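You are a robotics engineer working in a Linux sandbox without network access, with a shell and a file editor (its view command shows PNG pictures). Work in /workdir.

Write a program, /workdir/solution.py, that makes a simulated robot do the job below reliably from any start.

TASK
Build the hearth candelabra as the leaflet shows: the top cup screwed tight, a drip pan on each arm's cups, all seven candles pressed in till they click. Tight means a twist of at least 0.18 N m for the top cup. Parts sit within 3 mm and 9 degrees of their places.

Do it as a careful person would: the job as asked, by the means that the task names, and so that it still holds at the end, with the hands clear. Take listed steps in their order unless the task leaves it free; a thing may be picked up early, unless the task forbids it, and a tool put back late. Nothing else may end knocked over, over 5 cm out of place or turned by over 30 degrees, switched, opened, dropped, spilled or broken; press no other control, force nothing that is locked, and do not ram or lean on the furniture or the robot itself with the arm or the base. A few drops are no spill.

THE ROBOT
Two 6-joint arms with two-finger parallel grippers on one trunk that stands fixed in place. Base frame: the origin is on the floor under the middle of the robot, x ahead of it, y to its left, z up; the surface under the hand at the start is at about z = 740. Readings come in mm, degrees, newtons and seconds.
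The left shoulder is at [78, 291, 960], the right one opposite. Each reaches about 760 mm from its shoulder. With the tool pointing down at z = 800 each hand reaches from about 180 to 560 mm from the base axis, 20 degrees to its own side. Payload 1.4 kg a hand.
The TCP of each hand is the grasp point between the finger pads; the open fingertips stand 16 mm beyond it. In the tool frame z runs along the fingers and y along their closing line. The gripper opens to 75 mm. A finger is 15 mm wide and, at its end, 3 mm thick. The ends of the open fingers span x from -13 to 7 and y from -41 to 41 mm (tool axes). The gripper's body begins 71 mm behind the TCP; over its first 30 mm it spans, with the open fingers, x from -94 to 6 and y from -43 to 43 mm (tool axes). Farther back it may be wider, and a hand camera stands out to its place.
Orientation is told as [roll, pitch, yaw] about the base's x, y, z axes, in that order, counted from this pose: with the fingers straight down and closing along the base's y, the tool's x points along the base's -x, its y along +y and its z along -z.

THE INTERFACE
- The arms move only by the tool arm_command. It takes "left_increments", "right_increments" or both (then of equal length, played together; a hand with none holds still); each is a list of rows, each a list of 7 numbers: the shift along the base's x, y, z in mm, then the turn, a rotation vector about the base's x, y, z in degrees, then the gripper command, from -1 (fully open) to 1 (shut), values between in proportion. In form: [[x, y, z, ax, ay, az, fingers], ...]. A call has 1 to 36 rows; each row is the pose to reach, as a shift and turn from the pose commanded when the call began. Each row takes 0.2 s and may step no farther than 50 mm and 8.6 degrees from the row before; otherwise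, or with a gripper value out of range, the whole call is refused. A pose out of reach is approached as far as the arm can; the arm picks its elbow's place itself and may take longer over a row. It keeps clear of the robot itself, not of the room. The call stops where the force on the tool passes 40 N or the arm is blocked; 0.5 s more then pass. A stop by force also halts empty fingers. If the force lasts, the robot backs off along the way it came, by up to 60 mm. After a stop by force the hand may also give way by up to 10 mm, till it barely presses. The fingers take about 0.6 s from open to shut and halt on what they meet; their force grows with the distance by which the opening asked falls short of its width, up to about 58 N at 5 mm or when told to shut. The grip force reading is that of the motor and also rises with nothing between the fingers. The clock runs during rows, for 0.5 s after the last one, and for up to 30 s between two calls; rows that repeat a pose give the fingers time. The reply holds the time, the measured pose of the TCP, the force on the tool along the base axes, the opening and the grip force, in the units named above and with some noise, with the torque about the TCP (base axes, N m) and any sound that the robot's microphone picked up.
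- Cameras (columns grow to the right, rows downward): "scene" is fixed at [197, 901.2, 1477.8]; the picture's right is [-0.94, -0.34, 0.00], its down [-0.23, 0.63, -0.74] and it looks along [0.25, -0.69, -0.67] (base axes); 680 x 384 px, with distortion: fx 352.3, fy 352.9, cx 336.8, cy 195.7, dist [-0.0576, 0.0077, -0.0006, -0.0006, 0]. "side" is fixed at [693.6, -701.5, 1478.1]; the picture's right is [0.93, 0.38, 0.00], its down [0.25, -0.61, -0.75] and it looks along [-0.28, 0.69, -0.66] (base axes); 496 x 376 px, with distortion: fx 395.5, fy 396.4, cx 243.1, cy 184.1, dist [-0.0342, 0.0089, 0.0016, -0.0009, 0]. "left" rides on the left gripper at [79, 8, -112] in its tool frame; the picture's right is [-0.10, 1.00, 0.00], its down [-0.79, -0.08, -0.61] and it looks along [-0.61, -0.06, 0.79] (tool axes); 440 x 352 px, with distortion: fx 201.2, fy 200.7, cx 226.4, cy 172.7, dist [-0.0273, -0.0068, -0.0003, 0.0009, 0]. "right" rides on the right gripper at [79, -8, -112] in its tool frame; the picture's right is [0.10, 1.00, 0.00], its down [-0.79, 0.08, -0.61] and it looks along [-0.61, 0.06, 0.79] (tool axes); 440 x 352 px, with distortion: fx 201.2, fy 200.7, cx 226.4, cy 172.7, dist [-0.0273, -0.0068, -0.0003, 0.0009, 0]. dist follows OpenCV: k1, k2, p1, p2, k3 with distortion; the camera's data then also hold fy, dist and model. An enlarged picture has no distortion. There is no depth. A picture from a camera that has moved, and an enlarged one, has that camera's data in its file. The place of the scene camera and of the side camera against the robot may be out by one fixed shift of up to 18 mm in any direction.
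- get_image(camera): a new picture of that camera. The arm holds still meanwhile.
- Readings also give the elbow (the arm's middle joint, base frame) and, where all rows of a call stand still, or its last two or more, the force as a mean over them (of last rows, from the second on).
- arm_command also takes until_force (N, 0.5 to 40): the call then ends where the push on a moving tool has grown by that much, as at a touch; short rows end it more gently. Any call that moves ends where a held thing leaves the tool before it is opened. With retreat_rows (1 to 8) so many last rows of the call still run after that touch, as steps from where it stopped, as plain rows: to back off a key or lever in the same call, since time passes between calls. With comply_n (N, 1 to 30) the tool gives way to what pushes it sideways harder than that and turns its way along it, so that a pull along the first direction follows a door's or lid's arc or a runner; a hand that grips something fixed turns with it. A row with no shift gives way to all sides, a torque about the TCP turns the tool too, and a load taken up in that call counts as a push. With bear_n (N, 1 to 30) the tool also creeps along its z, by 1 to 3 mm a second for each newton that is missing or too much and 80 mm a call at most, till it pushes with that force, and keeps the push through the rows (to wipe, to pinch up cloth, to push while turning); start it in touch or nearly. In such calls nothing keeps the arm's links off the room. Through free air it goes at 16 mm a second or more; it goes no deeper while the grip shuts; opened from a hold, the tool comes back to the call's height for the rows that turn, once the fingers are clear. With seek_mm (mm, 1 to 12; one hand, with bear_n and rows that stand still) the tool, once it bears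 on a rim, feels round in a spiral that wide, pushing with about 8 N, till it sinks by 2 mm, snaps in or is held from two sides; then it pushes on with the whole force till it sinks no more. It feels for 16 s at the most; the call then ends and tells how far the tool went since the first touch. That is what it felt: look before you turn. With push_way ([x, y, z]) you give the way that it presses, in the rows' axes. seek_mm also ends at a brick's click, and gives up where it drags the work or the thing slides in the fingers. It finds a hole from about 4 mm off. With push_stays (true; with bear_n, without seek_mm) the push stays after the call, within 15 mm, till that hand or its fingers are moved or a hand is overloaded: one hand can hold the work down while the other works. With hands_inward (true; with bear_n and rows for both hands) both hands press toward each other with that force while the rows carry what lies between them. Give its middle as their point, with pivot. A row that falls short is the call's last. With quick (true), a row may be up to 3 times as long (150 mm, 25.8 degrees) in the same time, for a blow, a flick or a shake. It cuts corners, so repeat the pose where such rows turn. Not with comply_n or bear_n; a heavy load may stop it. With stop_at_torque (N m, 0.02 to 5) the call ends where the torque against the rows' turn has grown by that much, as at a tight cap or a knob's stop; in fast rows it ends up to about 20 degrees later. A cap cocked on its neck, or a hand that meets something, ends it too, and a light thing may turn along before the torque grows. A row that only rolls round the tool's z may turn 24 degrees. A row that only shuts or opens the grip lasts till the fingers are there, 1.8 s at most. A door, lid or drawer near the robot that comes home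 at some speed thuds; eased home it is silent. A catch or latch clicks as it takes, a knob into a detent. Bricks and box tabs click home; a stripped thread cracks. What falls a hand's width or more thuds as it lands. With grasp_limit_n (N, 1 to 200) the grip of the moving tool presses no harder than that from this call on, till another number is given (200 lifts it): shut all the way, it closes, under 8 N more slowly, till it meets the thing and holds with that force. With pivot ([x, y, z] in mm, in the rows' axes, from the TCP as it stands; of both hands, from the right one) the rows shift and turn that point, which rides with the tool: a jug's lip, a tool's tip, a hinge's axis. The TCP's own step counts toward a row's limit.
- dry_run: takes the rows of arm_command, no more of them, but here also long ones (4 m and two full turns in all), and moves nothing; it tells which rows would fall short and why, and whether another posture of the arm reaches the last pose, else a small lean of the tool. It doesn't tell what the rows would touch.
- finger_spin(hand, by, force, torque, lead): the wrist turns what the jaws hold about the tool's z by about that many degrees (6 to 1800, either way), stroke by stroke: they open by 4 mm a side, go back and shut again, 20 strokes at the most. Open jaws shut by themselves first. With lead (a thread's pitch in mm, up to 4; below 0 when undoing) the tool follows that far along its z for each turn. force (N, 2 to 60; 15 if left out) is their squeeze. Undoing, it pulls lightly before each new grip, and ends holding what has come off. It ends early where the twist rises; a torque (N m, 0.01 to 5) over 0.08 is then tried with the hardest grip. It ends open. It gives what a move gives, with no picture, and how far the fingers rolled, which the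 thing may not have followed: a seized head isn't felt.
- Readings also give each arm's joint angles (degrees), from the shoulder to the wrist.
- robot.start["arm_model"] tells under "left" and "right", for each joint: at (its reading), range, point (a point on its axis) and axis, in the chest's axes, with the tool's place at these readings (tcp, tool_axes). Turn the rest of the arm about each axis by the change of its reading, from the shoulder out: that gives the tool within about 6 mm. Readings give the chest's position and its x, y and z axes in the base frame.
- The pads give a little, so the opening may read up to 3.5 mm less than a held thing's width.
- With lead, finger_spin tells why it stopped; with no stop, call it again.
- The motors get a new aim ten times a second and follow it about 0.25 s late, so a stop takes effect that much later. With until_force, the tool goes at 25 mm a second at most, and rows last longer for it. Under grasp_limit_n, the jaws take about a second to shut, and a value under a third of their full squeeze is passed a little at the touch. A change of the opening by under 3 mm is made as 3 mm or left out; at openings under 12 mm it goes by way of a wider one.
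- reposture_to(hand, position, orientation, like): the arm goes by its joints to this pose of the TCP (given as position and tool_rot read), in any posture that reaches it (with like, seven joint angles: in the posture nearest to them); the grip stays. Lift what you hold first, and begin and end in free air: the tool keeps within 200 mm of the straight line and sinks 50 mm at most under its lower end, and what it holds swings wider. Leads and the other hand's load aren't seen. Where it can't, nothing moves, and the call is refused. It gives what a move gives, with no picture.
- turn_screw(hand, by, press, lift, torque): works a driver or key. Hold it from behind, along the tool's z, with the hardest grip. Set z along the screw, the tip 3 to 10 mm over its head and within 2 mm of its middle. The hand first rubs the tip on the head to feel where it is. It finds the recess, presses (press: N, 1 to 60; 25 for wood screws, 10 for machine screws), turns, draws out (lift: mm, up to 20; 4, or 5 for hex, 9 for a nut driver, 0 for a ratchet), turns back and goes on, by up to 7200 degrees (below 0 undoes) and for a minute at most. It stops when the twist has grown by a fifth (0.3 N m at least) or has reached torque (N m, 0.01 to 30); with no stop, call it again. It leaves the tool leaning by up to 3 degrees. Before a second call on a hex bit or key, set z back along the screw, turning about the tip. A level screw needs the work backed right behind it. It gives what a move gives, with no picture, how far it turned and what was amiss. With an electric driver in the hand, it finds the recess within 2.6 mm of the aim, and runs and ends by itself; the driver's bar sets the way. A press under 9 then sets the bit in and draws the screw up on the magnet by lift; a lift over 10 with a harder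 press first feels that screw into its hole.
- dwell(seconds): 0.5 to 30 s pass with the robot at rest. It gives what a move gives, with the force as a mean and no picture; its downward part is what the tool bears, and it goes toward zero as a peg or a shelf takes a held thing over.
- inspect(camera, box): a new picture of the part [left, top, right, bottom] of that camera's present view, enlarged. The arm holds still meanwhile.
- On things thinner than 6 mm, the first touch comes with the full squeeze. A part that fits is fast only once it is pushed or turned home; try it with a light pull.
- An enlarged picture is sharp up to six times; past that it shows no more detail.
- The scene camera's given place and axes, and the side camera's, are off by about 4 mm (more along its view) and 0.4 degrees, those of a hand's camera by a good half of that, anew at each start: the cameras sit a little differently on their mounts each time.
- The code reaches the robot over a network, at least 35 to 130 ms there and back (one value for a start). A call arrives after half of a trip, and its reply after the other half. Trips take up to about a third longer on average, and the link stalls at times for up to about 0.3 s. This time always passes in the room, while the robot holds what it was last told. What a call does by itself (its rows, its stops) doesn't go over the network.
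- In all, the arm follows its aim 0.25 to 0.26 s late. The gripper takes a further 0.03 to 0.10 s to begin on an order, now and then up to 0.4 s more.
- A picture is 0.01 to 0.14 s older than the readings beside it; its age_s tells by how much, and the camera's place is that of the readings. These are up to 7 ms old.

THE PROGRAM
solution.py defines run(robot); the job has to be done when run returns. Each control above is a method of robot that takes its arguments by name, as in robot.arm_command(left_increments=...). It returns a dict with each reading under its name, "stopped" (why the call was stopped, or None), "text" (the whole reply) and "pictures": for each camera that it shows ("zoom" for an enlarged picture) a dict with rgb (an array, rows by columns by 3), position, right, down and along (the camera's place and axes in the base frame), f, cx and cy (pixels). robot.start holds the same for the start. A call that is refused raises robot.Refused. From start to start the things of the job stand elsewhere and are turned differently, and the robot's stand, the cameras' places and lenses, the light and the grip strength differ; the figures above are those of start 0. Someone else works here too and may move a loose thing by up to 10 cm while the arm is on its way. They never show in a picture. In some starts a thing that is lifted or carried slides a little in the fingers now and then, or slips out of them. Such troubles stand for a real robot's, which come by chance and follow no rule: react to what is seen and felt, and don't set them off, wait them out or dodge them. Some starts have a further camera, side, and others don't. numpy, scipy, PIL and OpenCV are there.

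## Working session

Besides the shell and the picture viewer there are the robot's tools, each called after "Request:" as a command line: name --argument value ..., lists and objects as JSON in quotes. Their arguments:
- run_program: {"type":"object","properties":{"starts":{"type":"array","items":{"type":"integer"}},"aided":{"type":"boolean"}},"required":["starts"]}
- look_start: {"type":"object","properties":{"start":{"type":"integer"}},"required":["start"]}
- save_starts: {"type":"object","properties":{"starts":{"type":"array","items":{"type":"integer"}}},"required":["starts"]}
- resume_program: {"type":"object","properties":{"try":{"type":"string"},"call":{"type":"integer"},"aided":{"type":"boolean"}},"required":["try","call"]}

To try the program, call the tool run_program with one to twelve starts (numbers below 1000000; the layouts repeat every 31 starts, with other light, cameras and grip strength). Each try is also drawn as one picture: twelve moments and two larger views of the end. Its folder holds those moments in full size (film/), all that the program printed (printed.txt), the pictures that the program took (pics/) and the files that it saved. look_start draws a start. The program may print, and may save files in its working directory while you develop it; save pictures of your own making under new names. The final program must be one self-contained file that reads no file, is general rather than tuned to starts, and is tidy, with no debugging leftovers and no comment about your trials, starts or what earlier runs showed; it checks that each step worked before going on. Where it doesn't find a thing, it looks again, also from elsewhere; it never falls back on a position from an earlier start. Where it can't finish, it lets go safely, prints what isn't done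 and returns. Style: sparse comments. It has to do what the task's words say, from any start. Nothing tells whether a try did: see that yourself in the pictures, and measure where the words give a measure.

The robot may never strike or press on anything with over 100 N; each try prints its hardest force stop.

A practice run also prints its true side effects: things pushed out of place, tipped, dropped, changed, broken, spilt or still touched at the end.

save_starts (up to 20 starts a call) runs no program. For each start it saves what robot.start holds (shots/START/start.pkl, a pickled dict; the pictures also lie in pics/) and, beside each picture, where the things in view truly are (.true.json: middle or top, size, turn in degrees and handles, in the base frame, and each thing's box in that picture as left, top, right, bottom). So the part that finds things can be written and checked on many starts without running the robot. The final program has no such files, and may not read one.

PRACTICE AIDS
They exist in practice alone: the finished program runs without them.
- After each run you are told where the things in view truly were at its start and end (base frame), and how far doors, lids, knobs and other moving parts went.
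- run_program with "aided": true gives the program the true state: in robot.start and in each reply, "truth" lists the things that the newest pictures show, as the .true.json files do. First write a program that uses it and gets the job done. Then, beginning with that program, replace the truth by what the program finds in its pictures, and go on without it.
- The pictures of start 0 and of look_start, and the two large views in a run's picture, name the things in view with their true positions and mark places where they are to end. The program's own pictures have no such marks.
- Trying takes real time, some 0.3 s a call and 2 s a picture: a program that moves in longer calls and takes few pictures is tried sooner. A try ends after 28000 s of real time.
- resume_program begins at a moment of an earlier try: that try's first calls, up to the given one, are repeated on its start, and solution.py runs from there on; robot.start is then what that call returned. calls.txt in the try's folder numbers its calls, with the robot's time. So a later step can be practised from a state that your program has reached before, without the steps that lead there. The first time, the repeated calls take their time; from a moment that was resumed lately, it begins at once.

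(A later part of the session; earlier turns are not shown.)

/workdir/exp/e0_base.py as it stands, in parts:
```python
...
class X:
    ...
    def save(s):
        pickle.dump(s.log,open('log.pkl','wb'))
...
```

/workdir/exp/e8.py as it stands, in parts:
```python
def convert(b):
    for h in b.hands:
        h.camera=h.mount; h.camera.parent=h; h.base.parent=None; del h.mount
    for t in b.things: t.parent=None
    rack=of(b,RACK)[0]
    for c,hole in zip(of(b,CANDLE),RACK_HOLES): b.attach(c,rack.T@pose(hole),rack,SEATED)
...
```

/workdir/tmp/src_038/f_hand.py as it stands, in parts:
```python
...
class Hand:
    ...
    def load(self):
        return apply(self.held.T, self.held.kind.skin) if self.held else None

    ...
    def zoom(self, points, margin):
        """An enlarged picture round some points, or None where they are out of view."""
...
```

Request:
run_program --starts '[1001,1002,1003,1004,1005,1006,1007,1008,1009,1010,1011,1012]'

```text
start 1001: the program ran to its end; ended at 1804 s after 862 calls; force stops 0; side effects: none; picture: runs/041_start1001/film.png
truly, at the start (base frame, mm): candelabra foot middle [475.0, 64.0, 827.0], turned 157.0 degrees; brass sleeve middle [667.0, 349.0, 754.0], turned -164.0 degrees; long iron arm middle [435.0, 259.0, 760.0], turned -1.0 degrees; brass sleeve middle [301.0, -78.0, 754.0], turned -51.0 degrees; medium iron arm middle [442.0, 198.0, 760.0], turned 1.0 degrees; brass sleeve middle [298.0, 85.0, 754.0], turned 108.0 degrees; short iron arm middle [392.0, 354.0, 760.0], turned -178.0 degrees; drip pan middle [327.0, -305.0, 745.0], turned -83.0 degrees; drip pan middle [470.0, -253.0, 745.0], turned -103.0 degrees; drip pan middle [350.0, -399.0, 745.0], turned -40.0 degrees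; drip pan middle [542.0, -163.0, 745.0], turned -147.0 degrees; drip pan middle [348.0, -548.0, 745.0], turned 9.0 degrees; drip pan middle [539.0, -537.0, 745.0], turned -39.0 degrees; top cup middle [548.0, 437.0, 756.0], turned 18.0 degrees; dinner candle middle [545.0, -262.0, 794.0], turned -88.0 degrees; dinner candle middle [547.0, -314.0, 794.0], turned -88.0 degrees
truly, at the end (base frame, mm): candelabra foot middle [352.0, 40.0, 827.0], turned -165.0 degrees; brass sleeve middle [352.0, 40.0, 874.0], turned 154.0 degrees; long iron arm middle [353.0, 40.0, 824.0], turned -45.0 degrees; brass sleeve middle [352.0, 40.0, 832.0], turned -83.0 degrees; medium iron arm middle [352.0, 40.0, 866.0], turned 15.0 degrees; brass sleeve middle [353.0, 41.0, 790.0], turned -10.0 degrees; short iron arm middle [352.0, 40.0, 908.0], turned 75.0 degrees; drip pan middle [257.0, 136.0, 825.0], turned 64.0 degrees; drip pan middle [333.0, -32.0, 909.0], turned 105.0 degrees; drip pan middle [251.0, 14.0, 867.0], turned 118.0 degrees; drip pan middle [372.0, 112.0, 909.0], turned -121.0 degrees; drip pan middle [449.0, -55.0, 825.0], turned 22.0 degrees; drip pan middle [454.0, 68.0, 867.0], turned 35.0 degrees; top cup middle [352.0, 40.0, 922.0], turned 143.0 degrees; dinner candle middle [257.0, 135.0, 870.0], turned -30.0 degrees; dinner candle middle [251.0, 13.0, 912.0], turned -106.0 degrees
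The candelabra is built.

start 1002: the program ran to its end; ended at 2098 s after 1042 calls; force stops 0; side effects: none; picture: runs/041_start1002/film.png
truly, at the start (base frame, mm): candelabra foot middle [482.0, 140.0, 827.0], turned 156.0 degrees; brass sleeve middle [289.0, -30.0, 754.0], turned -71.0 degrees; long iron arm middle [377.0, 373.0, 760.0], turned 4.0 degrees; brass sleeve middle [402.0, 532.0, 754.0], turned -83.0 degrees; medium iron arm middle [420.0, 289.0, 760.0], turned 2.0 degrees; brass sleeve middle [342.0, 95.0, 754.0], turned -6.0 degrees; short iron arm middle [535.0, 468.0, 760.0], turned 176.0 degrees; drip pan middle [298.0, -111.0, 745.0], turned -136.0 degrees; drip pan middle [301.0, -479.0, 745.0], turned 22.0 degrees; drip pan middle [288.0, -249.0, 745.0], turned 162.0 degrees; drip pan middle [378.0, -12.0, 745.0], turned -29.0 degrees; drip pan middle [376.0, -193.0, 745.0], turned -91.0 degrees; drip pan middle [610.0, -153.0, 745.0], turned -164.0 degrees; top cup middle [266.0, 175.0, 756.0], turned 137.0 degrees; dinner candle middle [476.0, -88.0, 794.0], turned -87.0 degrees; dinner candle middle [479.0, -140.0, 794.0], turned -87.0 degrees
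truly, at the end (base frame, mm): candelabra foot middle [353.0, 80.0, 827.0], turned 90.0 degrees; brass sleeve middle [353.0, 79.0, 874.0], turned 53.0 degrees; long iron arm middle [353.0, 79.0, 824.0], turned -91.0 degrees; brass sleeve middle [354.0, 79.0, 832.0], turned 71.0 degrees; medium iron arm middle [353.0, 79.0, 866.0], turned -30.0 degrees; brass sleeve middle [353.0, 79.0, 790.0], turned -120.0 degrees; short iron arm middle [353.0, 79.0, 908.0], turned -151.0 degrees; drip pan middle [355.0, 214.0, 825.0], turned 26.0 degrees; drip pan middle [287.0, 43.0, 909.0], turned 112.0 degrees; drip pan middle [350.0, -56.0, 825.0], turned -173.0 degrees; drip pan middle [262.0, 132.0, 867.0], turned 97.0 degrees; drip pan middle [445.0, 27.0, 867.0], turned -86.0 degrees; drip pan middle [420.0, 115.0, 909.0], turned 178.0 degrees; top cup middle [353.0, 80.0, 922.0], turned -75.0 degrees; dinner candle middle [355.0, 214.0, 870.0], turned -55.0 degrees; dinner candle middle [444.0, 26.0, 912.0], turned -66.0 degrees
The candelabra is built.

start 1003: the program ran to its end; ended at 2008 s after 992 calls; force stops 0; side effects: none; picture: runs/041_start1003/film.png
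truly, at the start (base frame, mm): candelabra foot middle [500.0, 66.0, 827.0], turned -90.0 degrees; brass sleeve middle [666.0, 104.0, 754.0], turned 41.0 degrees; long iron arm middle [466.0, 380.0, 760.0], turned -3.0 degrees; brass sleeve middle [297.0, 110.0, 754.0], turned -142.0 degrees; medium iron arm middle [449.0, 314.0, 760.0], turned 0.0 degrees; brass sleeve middle [532.0, 175.0, 754.0], turned -158.0 degrees; short iron arm middle [546.0, 522.0, 760.0], turned -42.0 degrees; drip pan middle [367.0, 220.0, 745.0], turned 69.0 degrees; drip pan middle [360.0, 24.0, 745.0], turned -149.0 degrees; drip pan middle [315.0, -279.0, 745.0], turned -158.0 degrees; drip pan middle [459.0, -168.0, 745.0], turned -32.0 degrees; drip pan middle [614.0, -62.0, 745.0], turned 39.0 degrees; drip pan middle [360.0, -64.0, 745.0], turned -153.0 degrees; top cup middle [626.0, 264.0, 756.0], turned -63.0 degrees; dinner candle middle [546.0, -150.0, 794.0], turned -94.0 degrees; dinner candle middle [542.0, -202.0, 794.0], turned -94.0 degrees
truly, at the end (base frame, mm): candelabra foot middle [326.0, 23.0, 827.0], turned -120.0 degrees; brass sleeve middle [326.0, 23.0, 874.0], turned 5.0 degrees; long iron arm middle [326.0, 23.0, 824.0], turned 59.0 degrees; brass sleeve middle [326.0, 23.0, 790.0], turned 165.0 degrees; medium iron arm middle [326.0, 23.0, 866.0], turned -61.0 degrees; brass sleeve middle [326.0, 23.0, 832.0], turned 165.0 degrees; short iron arm middle [326.0, 23.0, 908.0], turned -1.0 degrees; drip pan middle [251.0, 24.0, 909.0], turned 44.0 degrees; drip pan middle [394.0, 139.0, 825.0], turned -85.0 degrees; drip pan middle [274.0, 114.0, 867.0], turned -97.0 degrees; drip pan middle [378.0, -68.0, 867.0], turned -129.0 degrees; drip pan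 middle [401.0, 23.0, 909.0], turned 72.0 degrees; drip pan middle [257.0, -93.0, 825.0], turned 179.0 degrees; top cup middle [326.0, 23.0, 922.0], turned -20.0 degrees; dinner candle middle [251.0, 24.0, 954.0], turned -49.0 degrees; dinner candle middle [378.0, -68.0, 912.0], turned -58.0 degrees
The candelabra is built.

start 1004: the program ran to its end; ended at 1923 s after 924 calls; force stops 0; side effects: none; picture: runs/041_start1004/film.png
truly, at the start (base frame, mm): candelabra foot middle [505.0, 199.0, 827.0], turned -134.0 degrees; brass sleeve middle [325.0, 232.0, 754.0], turned 88.0 degrees; long iron arm middle [526.0, 497.0, 760.0], turned 2.0 degrees; brass sleeve middle [333.0, 71.0, 754.0], turned 5.0 degrees; medium iron arm middle [406.0, 358.0, 760.0], turned 3.0 degrees; brass sleeve middle [329.0, 120.0, 754.0], turned -30.0 degrees; short iron arm middle [395.0, 664.0, 760.0], turned -13.0 degrees; drip pan middle [575.0, 29.0, 745.0], turned -37.0 degrees; drip pan middle [352.0, -115.0, 745.0], turned 51.0 degrees; drip pan middle [330.0, -319.0, 745.0], turned 176.0 degrees; drip pan middle [728.0, -125.0, 745.0], turned -71.0 degrees; drip pan middle [572.0, -310.0, 745.0], turned 70.0 degrees; drip pan middle [434.0, -302.0, 745.0], turned 22.0 degrees; top cup middle [602.0, 386.0, 756.0], turned -165.0 degrees; dinner candle middle [487.0, -72.0, 794.0], turned -72.0 degrees; dinner candle middle [503.0, -121.0, 794.0], turned -72.0 degrees
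truly, at the end (base frame, mm): candelabra foot middle [319.0, 82.0, 827.0], turned -120.0 degrees; brass sleeve middle [320.0, 82.0, 790.0], turned 148.0 degrees; long iron arm middle [319.0, 82.0, 824.0], turned -121.0 degrees; brass sleeve middle [320.0, 83.0, 832.0], turned -154.0 degrees; medium iron arm middle [319.0, 82.0, 866.0], turned -61.0 degrees; brass sleeve middle [320.0, 82.0, 874.0], turned -86.0 degrees; short iron arm middle [319.0, 82.0, 908.0], turned -1.0 degrees; drip pan middle [244.0, 83.0, 909.0], turned -50.0 degrees; drip pan middle [388.0, 198.0, 825.0], turned 116.0 degrees; drip pan middle [249.0, -34.0, 825.0], turned -173.0 degrees; drip pan middle [394.0, 81.0, 909.0], turned 33.0 degrees; drip pan middle [371.0, -10.0, 867.0], turned 121.0 degrees; drip pan middle [268.0, 174.0, 867.0], turned 80.0 degrees; top cup middle [319.0, 82.0, 922.0], turned -49.0 degrees; dinner candle middle [389.0, 198.0, 870.0], turned -14.0 degrees; dinner candle middle [250.0, -34.0, 870.0], turned -144.0 degrees
The candelabra is built.

start 1005: the program ran to its end; ended at 2098 s after 1043 calls; force stops 0; side effects: none; picture: runs/041_start1005/film.png
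truly, at the start (base frame, mm): candelabra foot middle [518.0, 97.0, 827.0], turned 68.0 degrees; brass sleeve middle [258.0, 215.0, 754.0], turned -4.0 degrees; long iron arm middle [432.0, 429.0, 760.0], turned 7.0 degrees; brass sleeve middle [410.0, -45.0, 754.0], turned 9.0 degrees; medium iron arm middle [347.0, 325.0, 760.0], turned 174.0 degrees; brass sleeve middle [252.0, 151.0, 754.0], turned 60.0 degrees; short iron arm middle [373.0, 612.0, 760.0], turned -98.0 degrees; drip pan middle [334.0, 156.0, 745.0], turned 164.0 degrees; drip pan middle [311.0, -148.0, 745.0], turned -73.0 degrees; drip pan middle [364.0, -297.0, 745.0], turned -164.0 degrees; drip pan middle [265.0, 64.0, 745.0], turned 5.0 degrees; drip pan middle [601.0, -221.0, 745.0], turned 49.0 degrees; drip pan middle [394.0, -138.0, 745.0], turned -104.0 degrees; top cup middle [532.0, -37.0, 756.0], turned -30.0 degrees; dinner candle middle [474.0, -110.0, 794.0], turned -90.0 degrees; dinner candle middle [474.0, -162.0, 794.0], turned -90.0 degrees
truly, at the end (base frame, mm): candelabra foot middle [335.0, 81.0, 827.0], turned 29.0 degrees; brass sleeve middle [335.0, 81.0, 790.0], turned -108.0 degrees; long iron arm middle [335.0, 81.0, 824.0], turned -92.0 degrees; brass sleeve middle [334.0, 81.0, 874.0], turned 15.0 degrees; medium iron arm middle [335.0, 81.0, 866.0], turned 149.0 degrees; brass sleeve middle [335.0, 81.0, 832.0], turned -20.0 degrees; short iron arm middle [335.0, 81.0, 908.0], turned -152.0 degrees; drip pan middle [339.0, 216.0, 825.0], turned -131.0 degrees; drip pan middle [424.0, 27.0, 867.0], turned -116.0 degrees; drip pan middle [245.0, 135.0, 867.0], turned -63.0 degrees; drip pan middle [331.0, -53.0, 825.0], turned -14.0 degrees; drip pan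 middle [401.0, 117.0, 909.0], turned 97.0 degrees; drip pan middle [269.0, 46.0, 909.0], turned -150.0 degrees; top cup middle [335.0, 81.0, 922.0], turned 154.0 degrees; dinner candle middle [339.0, 216.0, 870.0], turned -68.0 degrees; dinner candle middle [425.0, 27.0, 912.0], turned -66.0 degrees
The candelabra is built.

start 1006: the program ran to its end; ended at 2064 s after 984 calls; force stops 0; side effects: none; picture: runs/041_start1006/film.png
truly, at the start (base frame, mm): candelabra foot middle [515.0, 90.0, 827.0], turned -41.0 degrees; brass sleeve middle [293.0, 402.0, 754.0], turned -179.0 degrees; long iron arm middle [478.0, 459.0, 760.0], turned -4.0 degrees; brass sleeve middle [302.0, -15.0, 754.0], turned 99.0 degrees; medium iron arm middle [466.0, 374.0, 760.0], turned 4.0 degrees; brass sleeve middle [303.0, 306.0, 754.0], turned -154.0 degrees; short iron arm middle [404.0, 636.0, 760.0], turned 127.0 degrees; drip pan middle [438.0, 257.0, 745.0], turned -179.0 degrees; drip pan middle [269.0, -239.0, 745.0], turned 154.0 degrees; drip pan middle [289.0, -408.0, 745.0], turned 98.0 degrees; drip pan middle [478.0, -363.0, 745.0], turned -113.0 degrees; drip pan middle [349.0, 172.0, 745.0], turned 90.0 degrees; drip pan middle [364.0, -282.0, 745.0], turned -156.0 degrees; top cup middle [280.0, 201.0, 756.0], turned 108.0 degrees; dinner candle middle [482.0, -64.0, 794.0], turned -99.0 degrees; dinner candle middle [474.0, -116.0, 794.0], turned -99.0 degrees
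truly, at the end (base frame, mm): candelabra foot middle [313.0, 23.0, 827.0], turned -60.0 degrees; brass sleeve middle [312.0, 23.0, 832.0], turned 11.0 degrees; long iron arm middle [313.0, 23.0, 824.0], turned -120.0 degrees; brass sleeve middle [313.0, 23.0, 874.0], turned -13.0 degrees; medium iron arm middle [312.0, 23.0, 866.0], turned -61.0 degrees; brass sleeve middle [312.0, 23.0, 790.0], turned -108.0 degrees; short iron arm middle [313.0, 23.0, 908.0], turned -1.0 degrees; drip pan middle [381.0, 140.0, 825.0], turned -166.0 degrees; drip pan middle [387.0, 22.0, 909.0], turned 130.0 degrees; drip pan middle [364.0, -68.0, 867.0], turned 110.0 degrees; drip pan middle [260.0, 114.0, 867.0], turned 64.0 degrees; drip pan middle [244.0, -93.0, 825.0], turned 51.0 degrees; drip pan middle [237.0, 24.0, 909.0], turned -111.0 degrees; top cup middle [313.0, 23.0, 922.0], turned -12.0 degrees; dinner candle middle [313.0, 23.0, 969.0], turned -72.0 degrees; dinner candle middle [244.0, -93.0, 870.0], turned -133.0 degrees
The candelabra is built.

start 1007: the program ran to its end; ended at 1768 s after 861 calls; force stops 0; side effects: none; picture: runs/041_start1007/film.png
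truly, at the start (base frame, mm): candelabra foot middle [485.0, 217.0, 827.0], turned 171.0 degrees; brass sleeve middle [371.0, 264.0, 754.0], turned 26.0 degrees; long iron arm middle [519.0, 486.0, 760.0], turned -179.0 degrees; brass sleeve middle [293.0, 296.0, 754.0], turned 161.0 degrees; medium iron arm middle [489.0, 393.0, 760.0], turned 11.0 degrees; brass sleeve middle [678.0, 246.0, 754.0], turned 42.0 degrees; short iron arm middle [458.0, 626.0, 760.0], turned -128.0 degrees; drip pan middle [320.0, 74.0, 745.0], turned -119.0 degrees; drip pan middle [445.0, -147.0, 745.0], turned 28.0 degrees; drip pan middle [332.0, -225.0, 745.0], turned 152.0 degrees; drip pan middle [423.0, 18.0, 745.0], turned -163.0 degrees; drip pan middle [341.0, -126.0, 745.0], turned -177.0 degrees; drip pan middle [397.0, -328.0, 745.0], turned 156.0 degrees; top cup middle [562.0, 85.0, 756.0], turned 78.0 degrees; dinner candle middle [557.0, -7.0, 794.0], turned -82.0 degrees; dinner candle middle [565.0, -58.0, 794.0], turned -82.0 degrees
truly, at the end (base frame, mm): candelabra foot middle [331.0, 62.0, 827.0], turned 120.0 degrees; brass sleeve middle [331.0, 62.0, 790.0], turned -95.0 degrees; long iron arm middle [331.0, 62.0, 824.0], turned 60.0 degrees; brass sleeve middle [330.0, 63.0, 832.0], turned 30.0 degrees; medium iron arm middle [331.0, 62.0, 866.0], turned -60.0 degrees; brass sleeve middle [331.0, 62.0, 874.0], turned 7.0 degrees; short iron arm middle [331.0, 62.0, 908.0], turned 180.0 degrees; drip pan middle [399.0, 179.0, 825.0], turned -69.0 degrees; drip pan middle [406.0, 62.0, 909.0], turned 52.0 degrees; drip pan middle [384.0, -29.0, 867.0], turned 103.0 degrees; drip pan middle [262.0, -54.0, 825.0], turned -118.0 degrees; drip pan middle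 [278.0, 153.0, 867.0], turned -165.0 degrees; drip pan middle [256.0, 62.0, 909.0], turned -158.0 degrees; top cup middle [331.0, 62.0, 922.0], turned -73.0 degrees; dinner candle middle [399.0, 179.0, 870.0], turned -49.0 degrees; dinner candle middle [383.0, -29.0, 912.0], turned -72.0 degrees
The candelabra is built.

start 1008: the program ran to its end; ended at 1862 s after 901 calls; force stops 0; side effects: none; picture: runs/041_start1008/film.png
truly, at the start (base frame, mm): candelabra foot middle [426.0, 191.0, 827.0], turned -100.0 degrees; brass sleeve middle [313.0, 126.0, 754.0], turned 10.0 degrees; long iron arm middle [470.0, 398.0, 760.0], turned -2.0 degrees; brass sleeve middle [413.0, 456.0, 754.0], turned 175.0 degrees; medium iron arm middle [482.0, 328.0, 760.0], turned -3.0 degrees; brass sleeve middle [488.0, 5.0, 754.0], turned -14.0 degrees; short iron arm middle [560.0, 563.0, 760.0], turned 13.0 degrees; drip pan middle [418.0, 47.0, 745.0], turned 44.0 degrees; drip pan middle [398.0, -42.0, 745.0], turned 178.0 degrees; drip pan middle [493.0, -400.0, 745.0], turned -165.0 degrees; drip pan middle [642.0, 25.0, 745.0], turned 121.0 degrees; drip pan middle [395.0, -372.0, 745.0], turned -115.0 degrees; drip pan middle [677.0, -65.0, 745.0], turned 49.0 degrees; top cup middle [592.0, 240.0, 756.0], turned 152.0 degrees; dinner candle middle [535.0, -112.0, 794.0], turned -103.0 degrees; dinner candle middle [523.0, -163.0, 794.0], turned -103.0 degrees
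truly, at the end (base frame, mm): candelabra foot middle [382.0, 97.0, 827.0], turned -60.0 degrees; brass sleeve middle [382.0, 97.0, 874.0], turned 47.0 degrees; long iron arm middle [382.0, 97.0, 824.0], turned 0.0 degrees; brass sleeve middle [383.0, 97.0, 790.0], turned 65.0 degrees; medium iron arm middle [382.0, 97.0, 866.0], turned -120.0 degrees; brass sleeve middle [382.0, 96.0, 832.0], turned -3.0 degrees; short iron arm middle [382.0, 97.0, 908.0], turned -61.0 degrees; drip pan middle [435.0, 187.0, 867.0], turned -33.0 degrees; drip pan middle [518.0, 97.0, 825.0], turned 153.0 degrees; drip pan middle [247.0, 97.0, 825.0], turned 15.0 degrees; drip pan middle [346.0, 162.0, 909.0], turned 99.0 degrees; drip pan middle [329.0, 6.0, 867.0], turned 16.0 degrees; drip pan middle [420.0, 32.0, 909.0], turned 124.0 degrees; top cup middle [382.0, 97.0, 922.0], turned -4.0 degrees; dinner candle middle [517.0, 97.0, 870.0], turned -108.0 degrees; dinner candle middle [330.0, 6.0, 912.0], turned -49.0 degrees
The candelabra is built.

start 1009: the program ran to its end; ended at 1906 s after 939 calls; force stops 0; side effects: none; picture: runs/041_start1009/film.png
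truly, at the start (base frame, mm): candelabra foot middle [538.0, 91.0, 827.0], turned -176.0 degrees; brass sleeve middle [336.0, 96.0, 754.0], turned 36.0 degrees; long iron arm middle [535.0, 391.0, 760.0], turned 4.0 degrees; brass sleeve middle [660.0, -21.0, 754.0], turned -156.0 degrees; medium iron arm middle [498.0, 304.0, 760.0], turned 0.0 degrees; brass sleeve middle [386.0, 139.0, 754.0], turned 62.0 degrees; short iron arm middle [426.0, 500.0, 760.0], turned 15.0 degrees; drip pan middle [680.0, -87.0, 745.0], turned -159.0 degrees; drip pan middle [370.0, -303.0, 745.0], turned 78.0 degrees; drip pan middle [632.0, -423.0, 745.0], turned -113.0 degrees; drip pan middle [536.0, -81.0, 745.0], turned 10.0 degrees; drip pan middle [465.0, -412.0, 745.0], turned -96.0 degrees; drip pan middle [363.0, -80.0, 745.0], turned -143.0 degrees; top cup middle [693.0, 169.0, 756.0], turned 57.0 degrees; dinner candle middle [469.0, -206.0, 794.0], turned -55.0 degrees; dinner candle middle [499.0, -248.0, 794.0], turned -55.0 degrees
truly, at the end (base frame, mm): candelabra foot middle [370.0, 58.0, 827.0], turned 179.0 degrees; brass sleeve middle [370.0, 59.0, 790.0], turned -62.0 degrees; long iron arm middle [370.0, 58.0, 824.0], turned -61.0 degrees; brass sleeve middle [370.0, 59.0, 874.0], turned -133.0 degrees; medium iron arm middle [370.0, 58.0, 866.0], turned -1.0 degrees; brass sleeve middle [370.0, 59.0, 832.0], turned -10.0 degrees; short iron arm middle [370.0, 58.0, 908.0], turned -121.0 degrees; drip pan middle [331.0, -5.0, 909.0], turned -121.0 degrees; drip pan middle [265.0, 61.0, 867.0], turned -151.0 degrees; drip pan middle [409.0, 123.0, 909.0], turned -57.0 degrees; drip pan middle [475.0, 57.0, 867.0], turned 34.0 degrees; drip pan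 middle [436.0, -59.0, 825.0], turned -12.0 degrees; drip pan middle [303.0, 176.0, 825.0], turned -123.0 degrees; top cup middle [370.0, 58.0, 922.0], turned 118.0 degrees; dinner candle middle [436.0, -60.0, 870.0], turned 59.0 degrees; dinner candle middle [409.0, 122.0, 954.0], turned -15.0 degrees
The candelabra is built.

start 1010: the program ran to its end; ended at 2197 s after 1129 calls; force stops 0; side effects: none; picture: runs/041_start1010/film.png
truly, at the start (base frame, mm): candelabra foot middle [537.0, 73.0, 827.0], turned 66.0 degrees; brass sleeve middle [427.0, 434.0, 754.0], turned 33.0 degrees; long iron arm middle [394.0, 380.0, 760.0], turned -1.0 degrees; brass sleeve middle [316.0, 205.0, 754.0], turned -159.0 degrees; medium iron arm middle [514.0, 240.0, 760.0], turned -8.0 degrees; brass sleeve middle [243.0, 107.0, 754.0], turned 24.0 degrees; short iron arm middle [480.0, 565.0, 760.0], turned 14.0 degrees; drip pan middle [279.0, -13.0, 745.0], turned -14.0 degrees; drip pan middle [472.0, -77.0, 745.0], turned -107.0 degrees; drip pan middle [286.0, -239.0, 745.0], turned 124.0 degrees; drip pan middle [401.0, -169.0, 745.0], turned -141.0 degrees; drip pan middle [371.0, -50.0, 745.0], turned -168.0 degrees; drip pan middle [270.0, -114.0, 745.0], turned 50.0 degrees; top cup middle [327.0, 85.0, 756.0], turned 14.0 degrees; dinner candle middle [536.0, -164.0, 794.0], turned -95.0 degrees; dinner candle middle [531.0, -216.0, 794.0], turned -95.0 degrees
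truly, at the end (base frame, mm): candelabra foot middle [316.0, 24.0, 827.0], turned 60.0 degrees; brass sleeve middle [316.0, 23.0, 874.0], turned -40.0 degrees; long iron arm middle [316.0, 24.0, 824.0], turned 59.0 degrees; brass sleeve middle [316.0, 23.0, 790.0], turned 80.0 degrees; medium iron arm middle [316.0, 24.0, 866.0], turned -61.0 degrees; brass sleeve middle [316.0, 23.0, 832.0], turned 144.0 degrees; short iron arm middle [316.0, 24.0, 908.0], turned -1.0 degrees; drip pan middle [368.0, -68.0, 867.0], turned -87.0 degrees; drip pan middle [391.0, 23.0, 909.0], turned -85.0 degrees; drip pan middle [241.0, 24.0, 909.0], turned 112.0 degrees; drip pan middle [264.0, 114.0, 867.0], turned 3.0 degrees; drip pan middle [385.0, 140.0, 825.0], turned -138.0 degrees; drip pan middle [247.0, -93.0, 825.0], turned 12.0 degrees; top cup middle [316.0, 24.0, 922.0], turned -145.0 degrees; dinner candle middle [368.0, -68.0, 912.0], turned -156.0 degrees; dinner candle middle [264.0, 115.0, 912.0], turned -48.0 degrees
The candelabra is built.

start 1011: the program ran to its end; ended at 1771 s after 879 calls; force stops 0; side effects: none; picture: runs/041_start1011/film.png
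truly, at the start (base frame, mm): candelabra foot middle [462.0, 41.0, 827.0], turned 119.0 degrees; brass sleeve middle [306.0, 145.0, 754.0], turned 102.0 degrees; long iron arm middle [458.0, 356.0, 760.0], turned 1.0 degrees; brass sleeve middle [627.0, 49.0, 754.0], turned -97.0 degrees; medium iron arm middle [366.0, 246.0, 760.0], turned -22.0 degrees; brass sleeve middle [332.0, -66.0, 754.0], turned -112.0 degrees; short iron arm middle [376.0, 532.0, 760.0], turned 147.0 degrees; drip pan middle [291.0, 69.0, 745.0], turned 11.0 degrees; drip pan middle [317.0, -153.0, 745.0], turned 104.0 degrees; drip pan middle [352.0, -359.0, 745.0], turned 82.0 degrees; drip pan middle [424.0, -193.0, 745.0], turned -94.0 degrees; drip pan middle [473.0, -464.0, 745.0], turned 138.0 degrees; drip pan middle [330.0, -534.0, 745.0], turned -129.0 degrees; top cup middle [598.0, 160.0, 756.0], turned 91.0 degrees; dinner candle middle [554.0, -142.0, 794.0], turned -111.0 degrees; dinner candle middle [536.0, -191.0, 794.0], turned -111.0 degrees
truly, at the end (base frame, mm): candelabra foot middle [320.0, -20.0, 827.0], turned 119.0 degrees; brass sleeve middle [320.0, -19.0, 790.0], turned 2.0 degrees; long iron arm middle [320.0, -20.0, 824.0], turned 59.0 degrees; brass sleeve middle [319.0, -20.0, 874.0], turned -123.0 degrees; medium iron arm middle [320.0, -20.0, 866.0], turned -61.0 degrees; brass sleeve middle [320.0, -19.0, 832.0], turned 151.0 degrees; short iron arm middle [320.0, -20.0, 908.0], turned 179.0 degrees; drip pan middle [391.0, 95.0, 825.0], turned 69.0 degrees; drip pan middle [396.0, -21.0, 909.0], turned 114.0 degrees; drip pan middle [371.0, -111.0, 867.0], turned 80.0 degrees; drip pan middle [245.0, -18.0, 909.0], turned 13.0 degrees;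 drip pan middle [250.0, -136.0, 825.0], turned 172.0 degrees; drip pan middle [269.0, 73.0, 867.0], turned 49.0 degrees; top cup middle [320.0, -20.0, 922.0], turned 1.0 degrees; dinner candle middle [245.0, -18.0, 954.0], turned -62.0 degrees; dinner candle middle [370.0, -112.0, 912.0], turned -71.0 degrees
The candelabra is built.

start 1012: the program ran to its end; ended at 1861 s after 916 calls; force stops 0; side effects: none; picture: runs/041_start1012/film.png
truly, at the start (base frame, mm): candelabra foot middle [554.0, 115.0, 827.0], turned -94.0 degrees; brass sleeve middle [340.0, 414.0, 754.0], turned 120.0 degrees; long iron arm middle [459.0, 311.0, 760.0], turned 0.0 degrees; brass sleeve middle [388.0, 73.0, 754.0], turned 176.0 degrees; medium iron arm middle [516.0, 238.0, 760.0], turned -7.0 degrees; brass sleeve middle [302.0, 35.0, 754.0], turned 5.0 degrees; short iron arm middle [475.0, 394.0, 760.0], turned 2.0 degrees; drip pan middle [324.0, -169.0, 745.0], turned 104.0 degrees; drip pan middle [383.0, -6.0, 745.0], turned 52.0 degrees; drip pan middle [363.0, -337.0, 745.0], turned 1.0 degrees; drip pan middle [429.0, -261.0, 745.0], turned 92.0 degrees; drip pan middle [572.0, -81.0, 745.0], turned 151.0 degrees; drip pan middle [560.0, -465.0, 745.0], turned 44.0 degrees; top cup middle [523.0, 492.0, 756.0], turned 109.0 degrees; dinner candle middle [513.0, -212.0, 794.0], turned -84.0 degrees; dinner candle middle [519.0, -264.0, 794.0], turned -84.0 degrees
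truly, at the end (base frame, mm): candelabra foot middle [336.0, 40.0, 827.0], turned -120.0 degrees; brass sleeve middle [336.0, 41.0, 832.0], turned -60.0 degrees; long iron arm middle [336.0, 40.0, 824.0], turned -121.0 degrees; brass sleeve middle [336.0, 41.0, 874.0], turned 82.0 degrees; medium iron arm middle [336.0, 40.0, 866.0], turned -60.0 degrees; brass sleeve middle [336.0, 40.0, 790.0], turned -79.0 degrees; short iron arm middle [336.0, 40.0, 908.0], turned -1.0 degrees; drip pan middle [405.0, 156.0, 825.0], turned -76.0 degrees; drip pan middle [267.0, -76.0, 825.0], turned 16.0 degrees; drip pan middle [284.0, 131.0, 867.0], turned 84.0 degrees; drip pan middle [388.0, -51.0, 867.0], turned -16.0 degrees; drip pan middle [411.0, 39.0, 909.0], turned 174.0 degrees; drip pan middle [261.0, 42.0, 909.0], turned 116.0 degrees; top cup middle [336.0, 40.0, 922.0], turned -127.0 degrees; dinner candle middle [267.0, -76.0, 870.0], turned -121.0 degrees; dinner candle middle [411.0, 39.0, 954.0], turned -36.0 degrees
The candelabra is built.
```

```bash
cd /workdir; cp solution.py tmp/final_041.py; ls runs/041_start1002; ls runs/041_start1002/film; ls runs/041_start1002/pics | tail -5; ls runs/041_start1002/pics | sed 's/^[0-9]*_//' | sort | uniq -c; awk '{$1="";$2="";print}' runs/041_start*/calls.txt | sort | uniq -c | sort -rn | head; cat runs/041_start1002/printed.txt
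```

```text
calls.txt
film
film.png
pics
printed.txt
solution.py
00_0s.png
01_45s.png
02_97s.png
03_188s.png
04_305s.png
05_473s.png
06_694s.png
07_866s.png
08_1068s.png
09_1387s.png
10_1710s.png
11_2098s.png
997_zoom.png
998_zoom.json
998_zoom.png
999_zoom.json
999_zoom.png
     11 left.json
     11 left.png
     11 right.json
     11 right.png
      1 scene.json
      1 scene.png
      1 side.json
      1 side.png
    312 zoom.json
    312 zoom.png
   7072   s arm_command
   3316   s inspect
    934   s reposture_to
    150   s get_image
The candelabra is built.
```

```bash
cd /workdir && python3 - <<'E'
from PIL import Image,ImageDraw
import glob,json,numpy as np
F={1001:(352,40),1002:(353,80),1003:(326,23),1004:(319,82),1005:(335,81),1006:(313,23),1007:(331,62),1008:(382,97),1009:(370,58),1010:(316,24),1011:(320,-20),1012:(336,40)}
S=Image.new('RGB',(4*400,3*400))
for i,(n,p) in enumerate(F.items()):
    d=f'runs/041_start{n}'; im=Image.open(sorted(glob.glob(d+'/film/*'))[-1]).convert('RGB')
    c=json.load(open(glob.glob(d+'/pics/*scene.json')[0]))
    if i==0: print(im.size,c.keys())
    v=np.array([*p,860.])-c['position']; z=v@c['along']; u=c['cx']+c['f']*(v@c['right'])/z; w=c['cy']+c['f']*(v@c['down'])/z
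    k=im.size[0]/Image.open(glob.glob(d+'/pics/*scene.png')[0]).size[0]; r=c['f']*210/z
    t=im.crop([int(k*x) for x in(u-r,w-r,u+r,w+r)]).resize((400,400),Image.LANCZOS); ImageDraw.Draw(t).text((4,4),str(n),fill='yellow'); S.paste(t,(i%4*400,i//4*400))
S.save('tmp/ends041.png')
E
```

```text
(640, 400) dict_keys(['position', 'right', 'down', 'along', 'f', 'cx', 'cy', 'fy', 'dist', 'model', 'age_s'])
```

View /workdir/tmp/ends041.png

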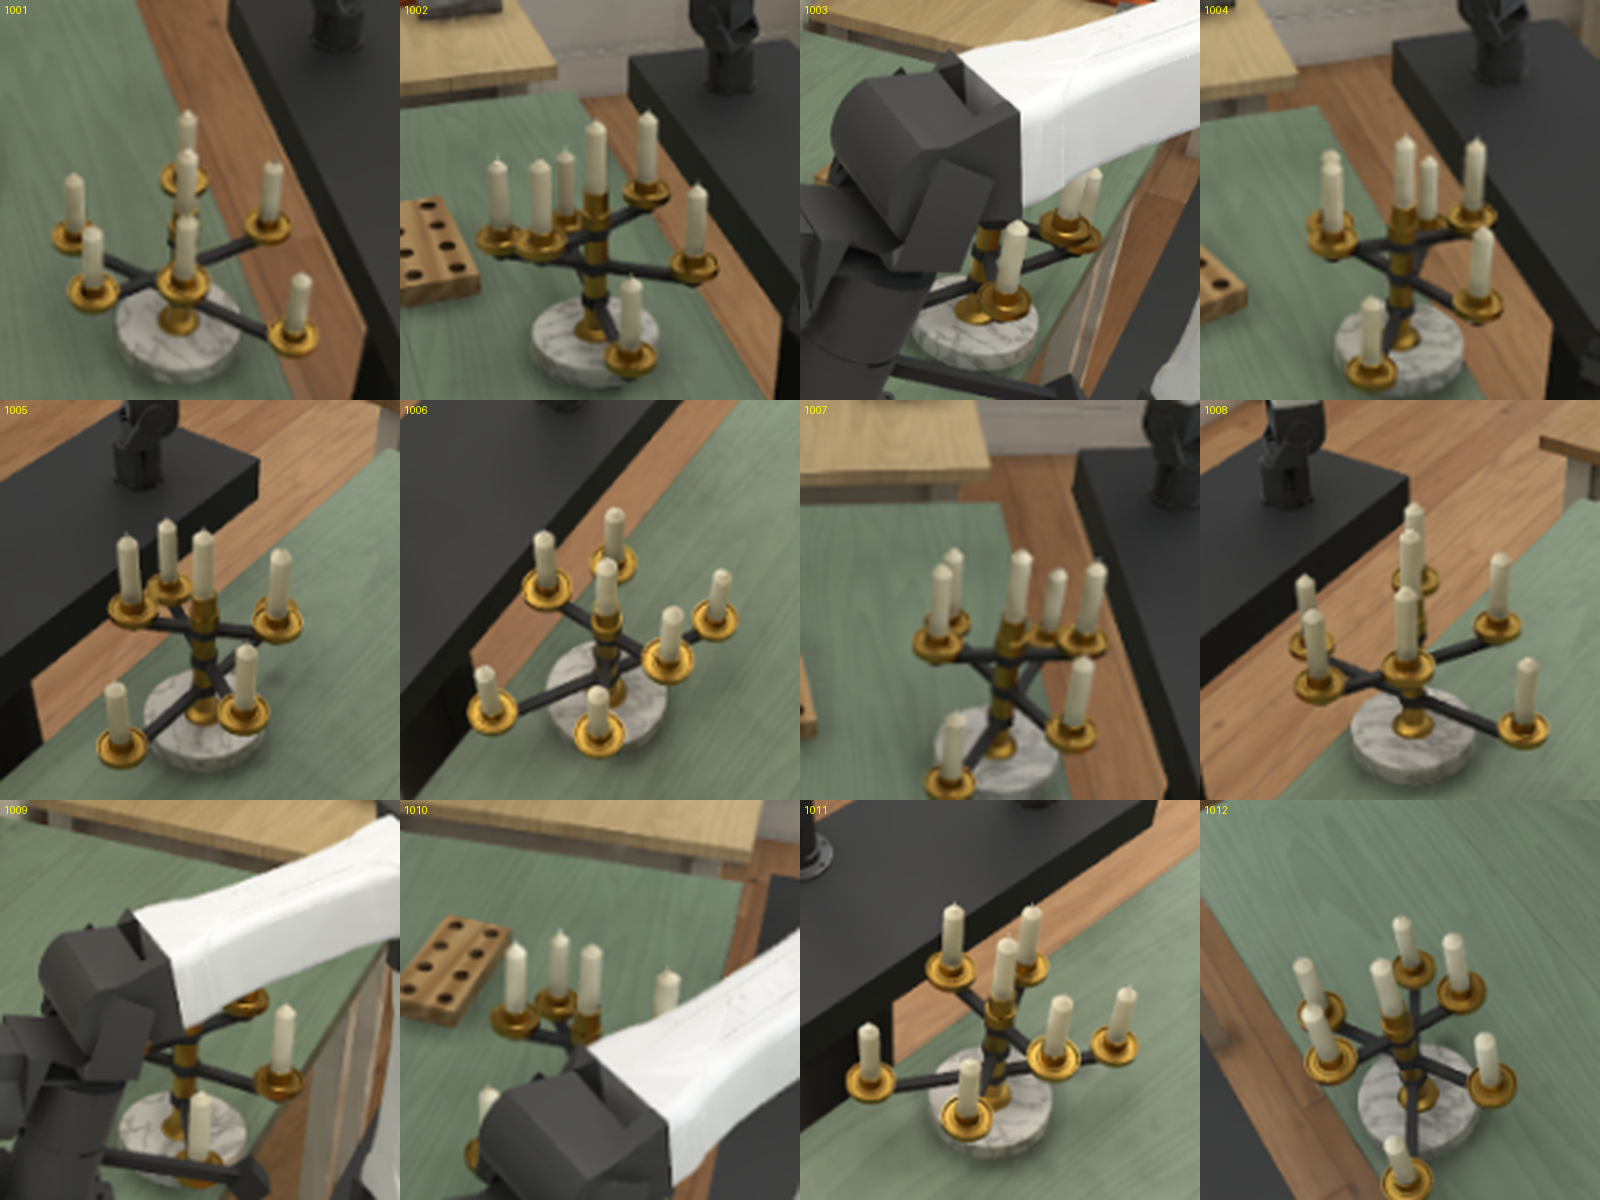

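```bash
cd /workdir && python3 - <<'E'
from PIL import Image,ImageDraw
import glob,json,numpy as np,os
F={1003:(326,23),1005:(335,81),1009:(370,58),1010:(316,24)}
S=Image.new('RGB',(4*400,4*320))
for i,(n,p) in enumerate(F.items()):
    d=f'runs/041_start{n}'; zs=sorted(glob.glob(d+'/pics/*zoom.png'),key=lambda f:int(os.path.basename(f).split('_')[0]))
    film=Image.open(d+'/film.png').convert('RGB')
    ims=[Image.open(zs[k]).convert('RGB') for k in(-1,-2)]+[film.crop((0,600,640,1000)),film.crop((640,600,1280,1000))]
    for j,im in enumerate(ims):
        im=im.copy(); im.thumbnail((400,320)); ImageDraw.Draw(im).text((4,4),str(n),fill='yellow'); S.paste(im,(j*400,i*320))
S.save('tmp/ends041b.png')
E
```

```text
(no output)
```

View /workdir/tmp/ends041b.png

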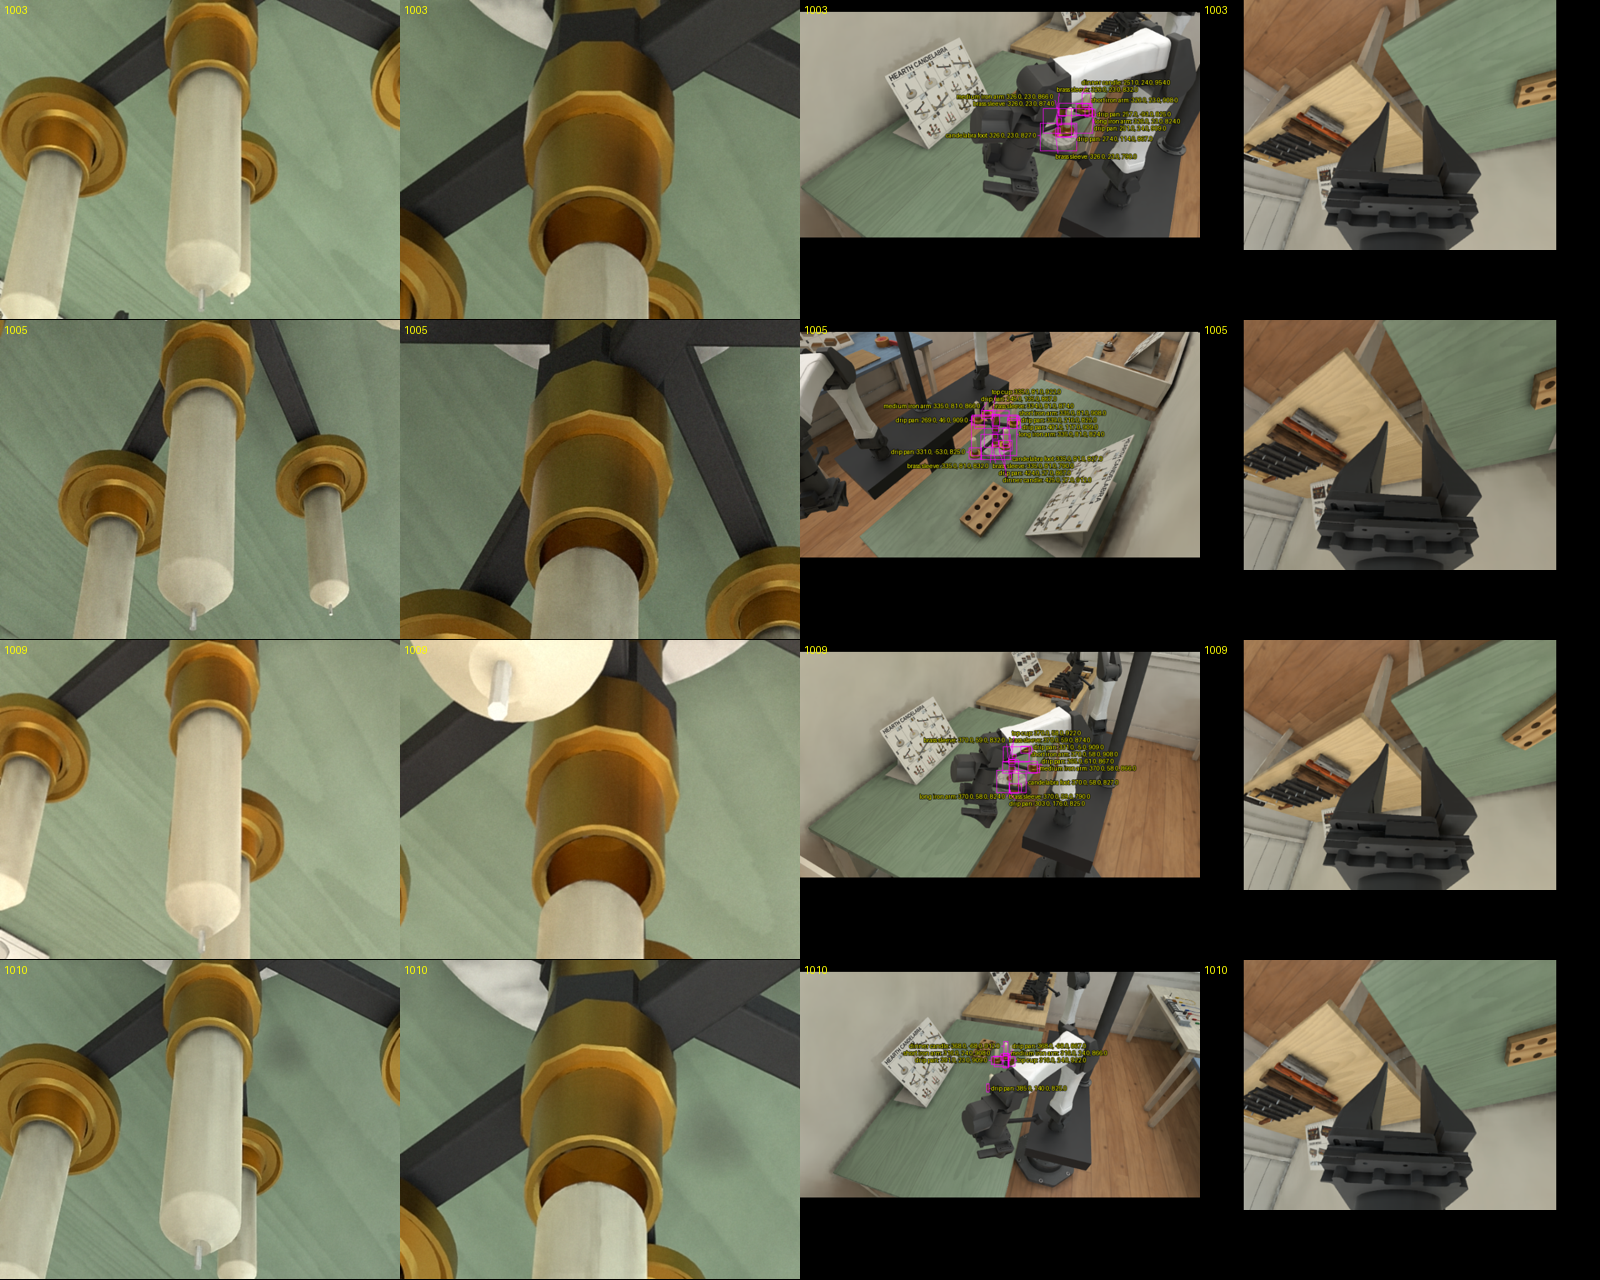

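```bash
cd /workdir && python3 - <<'E'
import glob,re,os
for n in range(1001,1013):
    d=f'runs/041_start{n}'; L=[l.split() for l in open(d+'/calls.txt') if l[0].isdigit()]
    g=[(int(l[0]),float(l[1])) for l in L if l[3]=='get_image']
    groups=[]
    for c,t in g:
        if groups and t-groups[-1][-1][1]<25: groups[-1].append((c,t))
        else: groups.append([(c,t)])
    print(n,[(x[0][0],round(x[0][1]),len(x)) for x in groups])
E
ls runs/041_start1002/pics | sort -n | head -12; cat runs/041_start1002/pics/$(ls runs/041_start1002/pics | grep zoom.json | tail -1) | head -c 600
```

```text
1001 [(7, 12, 12)]
1002 [(7, 12, 18), (647, 1318, 1), (750, 1518, 1)]
1003 [(7, 12, 8), (323, 640, 1), (583, 1192, 1)]
1004 [(7, 9, 8), (218, 435, 2), (516, 1088, 1)]
1005 [(7, 12, 18), (274, 518, 3), (716, 1438, 1), (757, 1527, 1)]
1006 [(7, 13, 9), (708, 1515, 1)]
1007 [(7, 11, 9), (81, 114, 1), (492, 1014, 1)]
1008 [(7, 11, 8), (467, 972, 1)]
1009 [(7, 12, 8)]
1010 [(7, 12, 9), (136, 227, 2), (168, 271, 6), (258, 405, 1), (277, 436, 1), (736, 1427, 1)]
1011 [(7, 11, 8)]
1012 [(5, 4, 8)]
000_left.json
000_left.png
000_right.json
000_right.png
000_scene.json
000_scene.png
000_side.json
000_side.png
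001_zoom.json
001_zoom.png
002_zoom.json
002_zoom.png
{"position": [227.9, -44.4, 1105.2], "right": [-0.8349, 0.5496, -0.0278], "down": [0.2949, 0.4897, 0.8205], "along": [0.4645, 0.6768, -0.571], "f": 1051.2, "cx": 190.7, "cy": 681.1, "age_s": 0.105}
```

```bash
cd /workdir && python3 - <<'E'
import glob,os
from PIL import Image,ImageDraw
ev=[(1002,647),(1002,750),(1003,323),(1003,583),(1004,218),(1004,516),(1005,274),(1005,716),(1005,757),(1006,708),(1007,81),(1007,492),(1008,467),(1010,136),(1010,168),(1010,258),(1010,277),(1010,736)]
W,H=260,208
for part in(0,1):
  E=ev[part*9:part*9+9]; S=Image.new('RGB',(6*W,len(E)*H))
  for i,(n,c) in enumerate(E):
    d=f'runs/041_start{n}'; P=sorted((int(os.path.basename(f).split('_')[0]),f) for f in glob.glob(d+'/pics/*.png'))
    L={int(l.split()[0]):l.split() for l in open(d+'/calls.txt') if l[0].isdigit()}
    sel=[p for p in P if p[0]<c][-4:]+[p for p in P if p[0]>=c][:2]
    print(n,c,''.join({'arm_command':'a','inspect':'z','reposture_to':'r','get_image':'W'}[L[k][3]] for k in range(c-22,c+12)))
    for j,(k,f) in enumerate(sel):
        im=Image.open(f).convert('RGB').resize((W,H)); ImageDraw.Draw(im).text((4,4),f'{n} #{k}',fill='yellow'); S.paste(im,(j*W,i*H))
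  S.save(f'tmp/ev{part}.png')
E
```

```text
1002 647 azzaazzazarzaaaaaazaraWzzzarzaaaaa
1002 750 zaazazazaarzaaaaaazaraWzzaraarzaaa
1003 323 zzaaaaaaazaarzaaaaaaaaWzzaarzaaaaa
1003 583 azzaazzaaaaazararzzaraWzarzaaaaaaz
1004 218 aaaaazaarzaaaaaaazaaraWzarWzzzzara
1004 516 aaaaaaaaazarzaaaaaaazaWzzzarzaaaaa
1005 274 zaaaaaaaaazarzaaaaaaraWzzzarWzzzar
1005 716 azarzzazzazzaaaaazarzzWzarzaaaazar
1005 757 zaaaaazarzaaaaaaaaaaraWzarzaaaaaaa
1006 708 azzaaaaazararzaaaaaaraWzararzaaaaa
1007 81 arWzararWzzarzaaaaaaraWzzzaraarzaa
1007 492 zazzaaaaazararzaaaaaraWzzarzaaaaza
1008 467 aaaaaaaaaaaazararzzaraWzzzzzarzaaa
1010 136 aaaaaazararzzaaaaaaaraWzzzzzzarzza
1010 168 zaaaaWzzzzzarzaaaaaaraWzzzzzzarzaa
1010 258 aaaWzzzzzarzzaaaaaaaraWzzzzzarzzaa
1010 277 araWzzzzzarzzaaaaaaaraWzzzzzzarzaa
1010 736 zazzazarzaaaaaaaaazaraWaararzaaaaa
```

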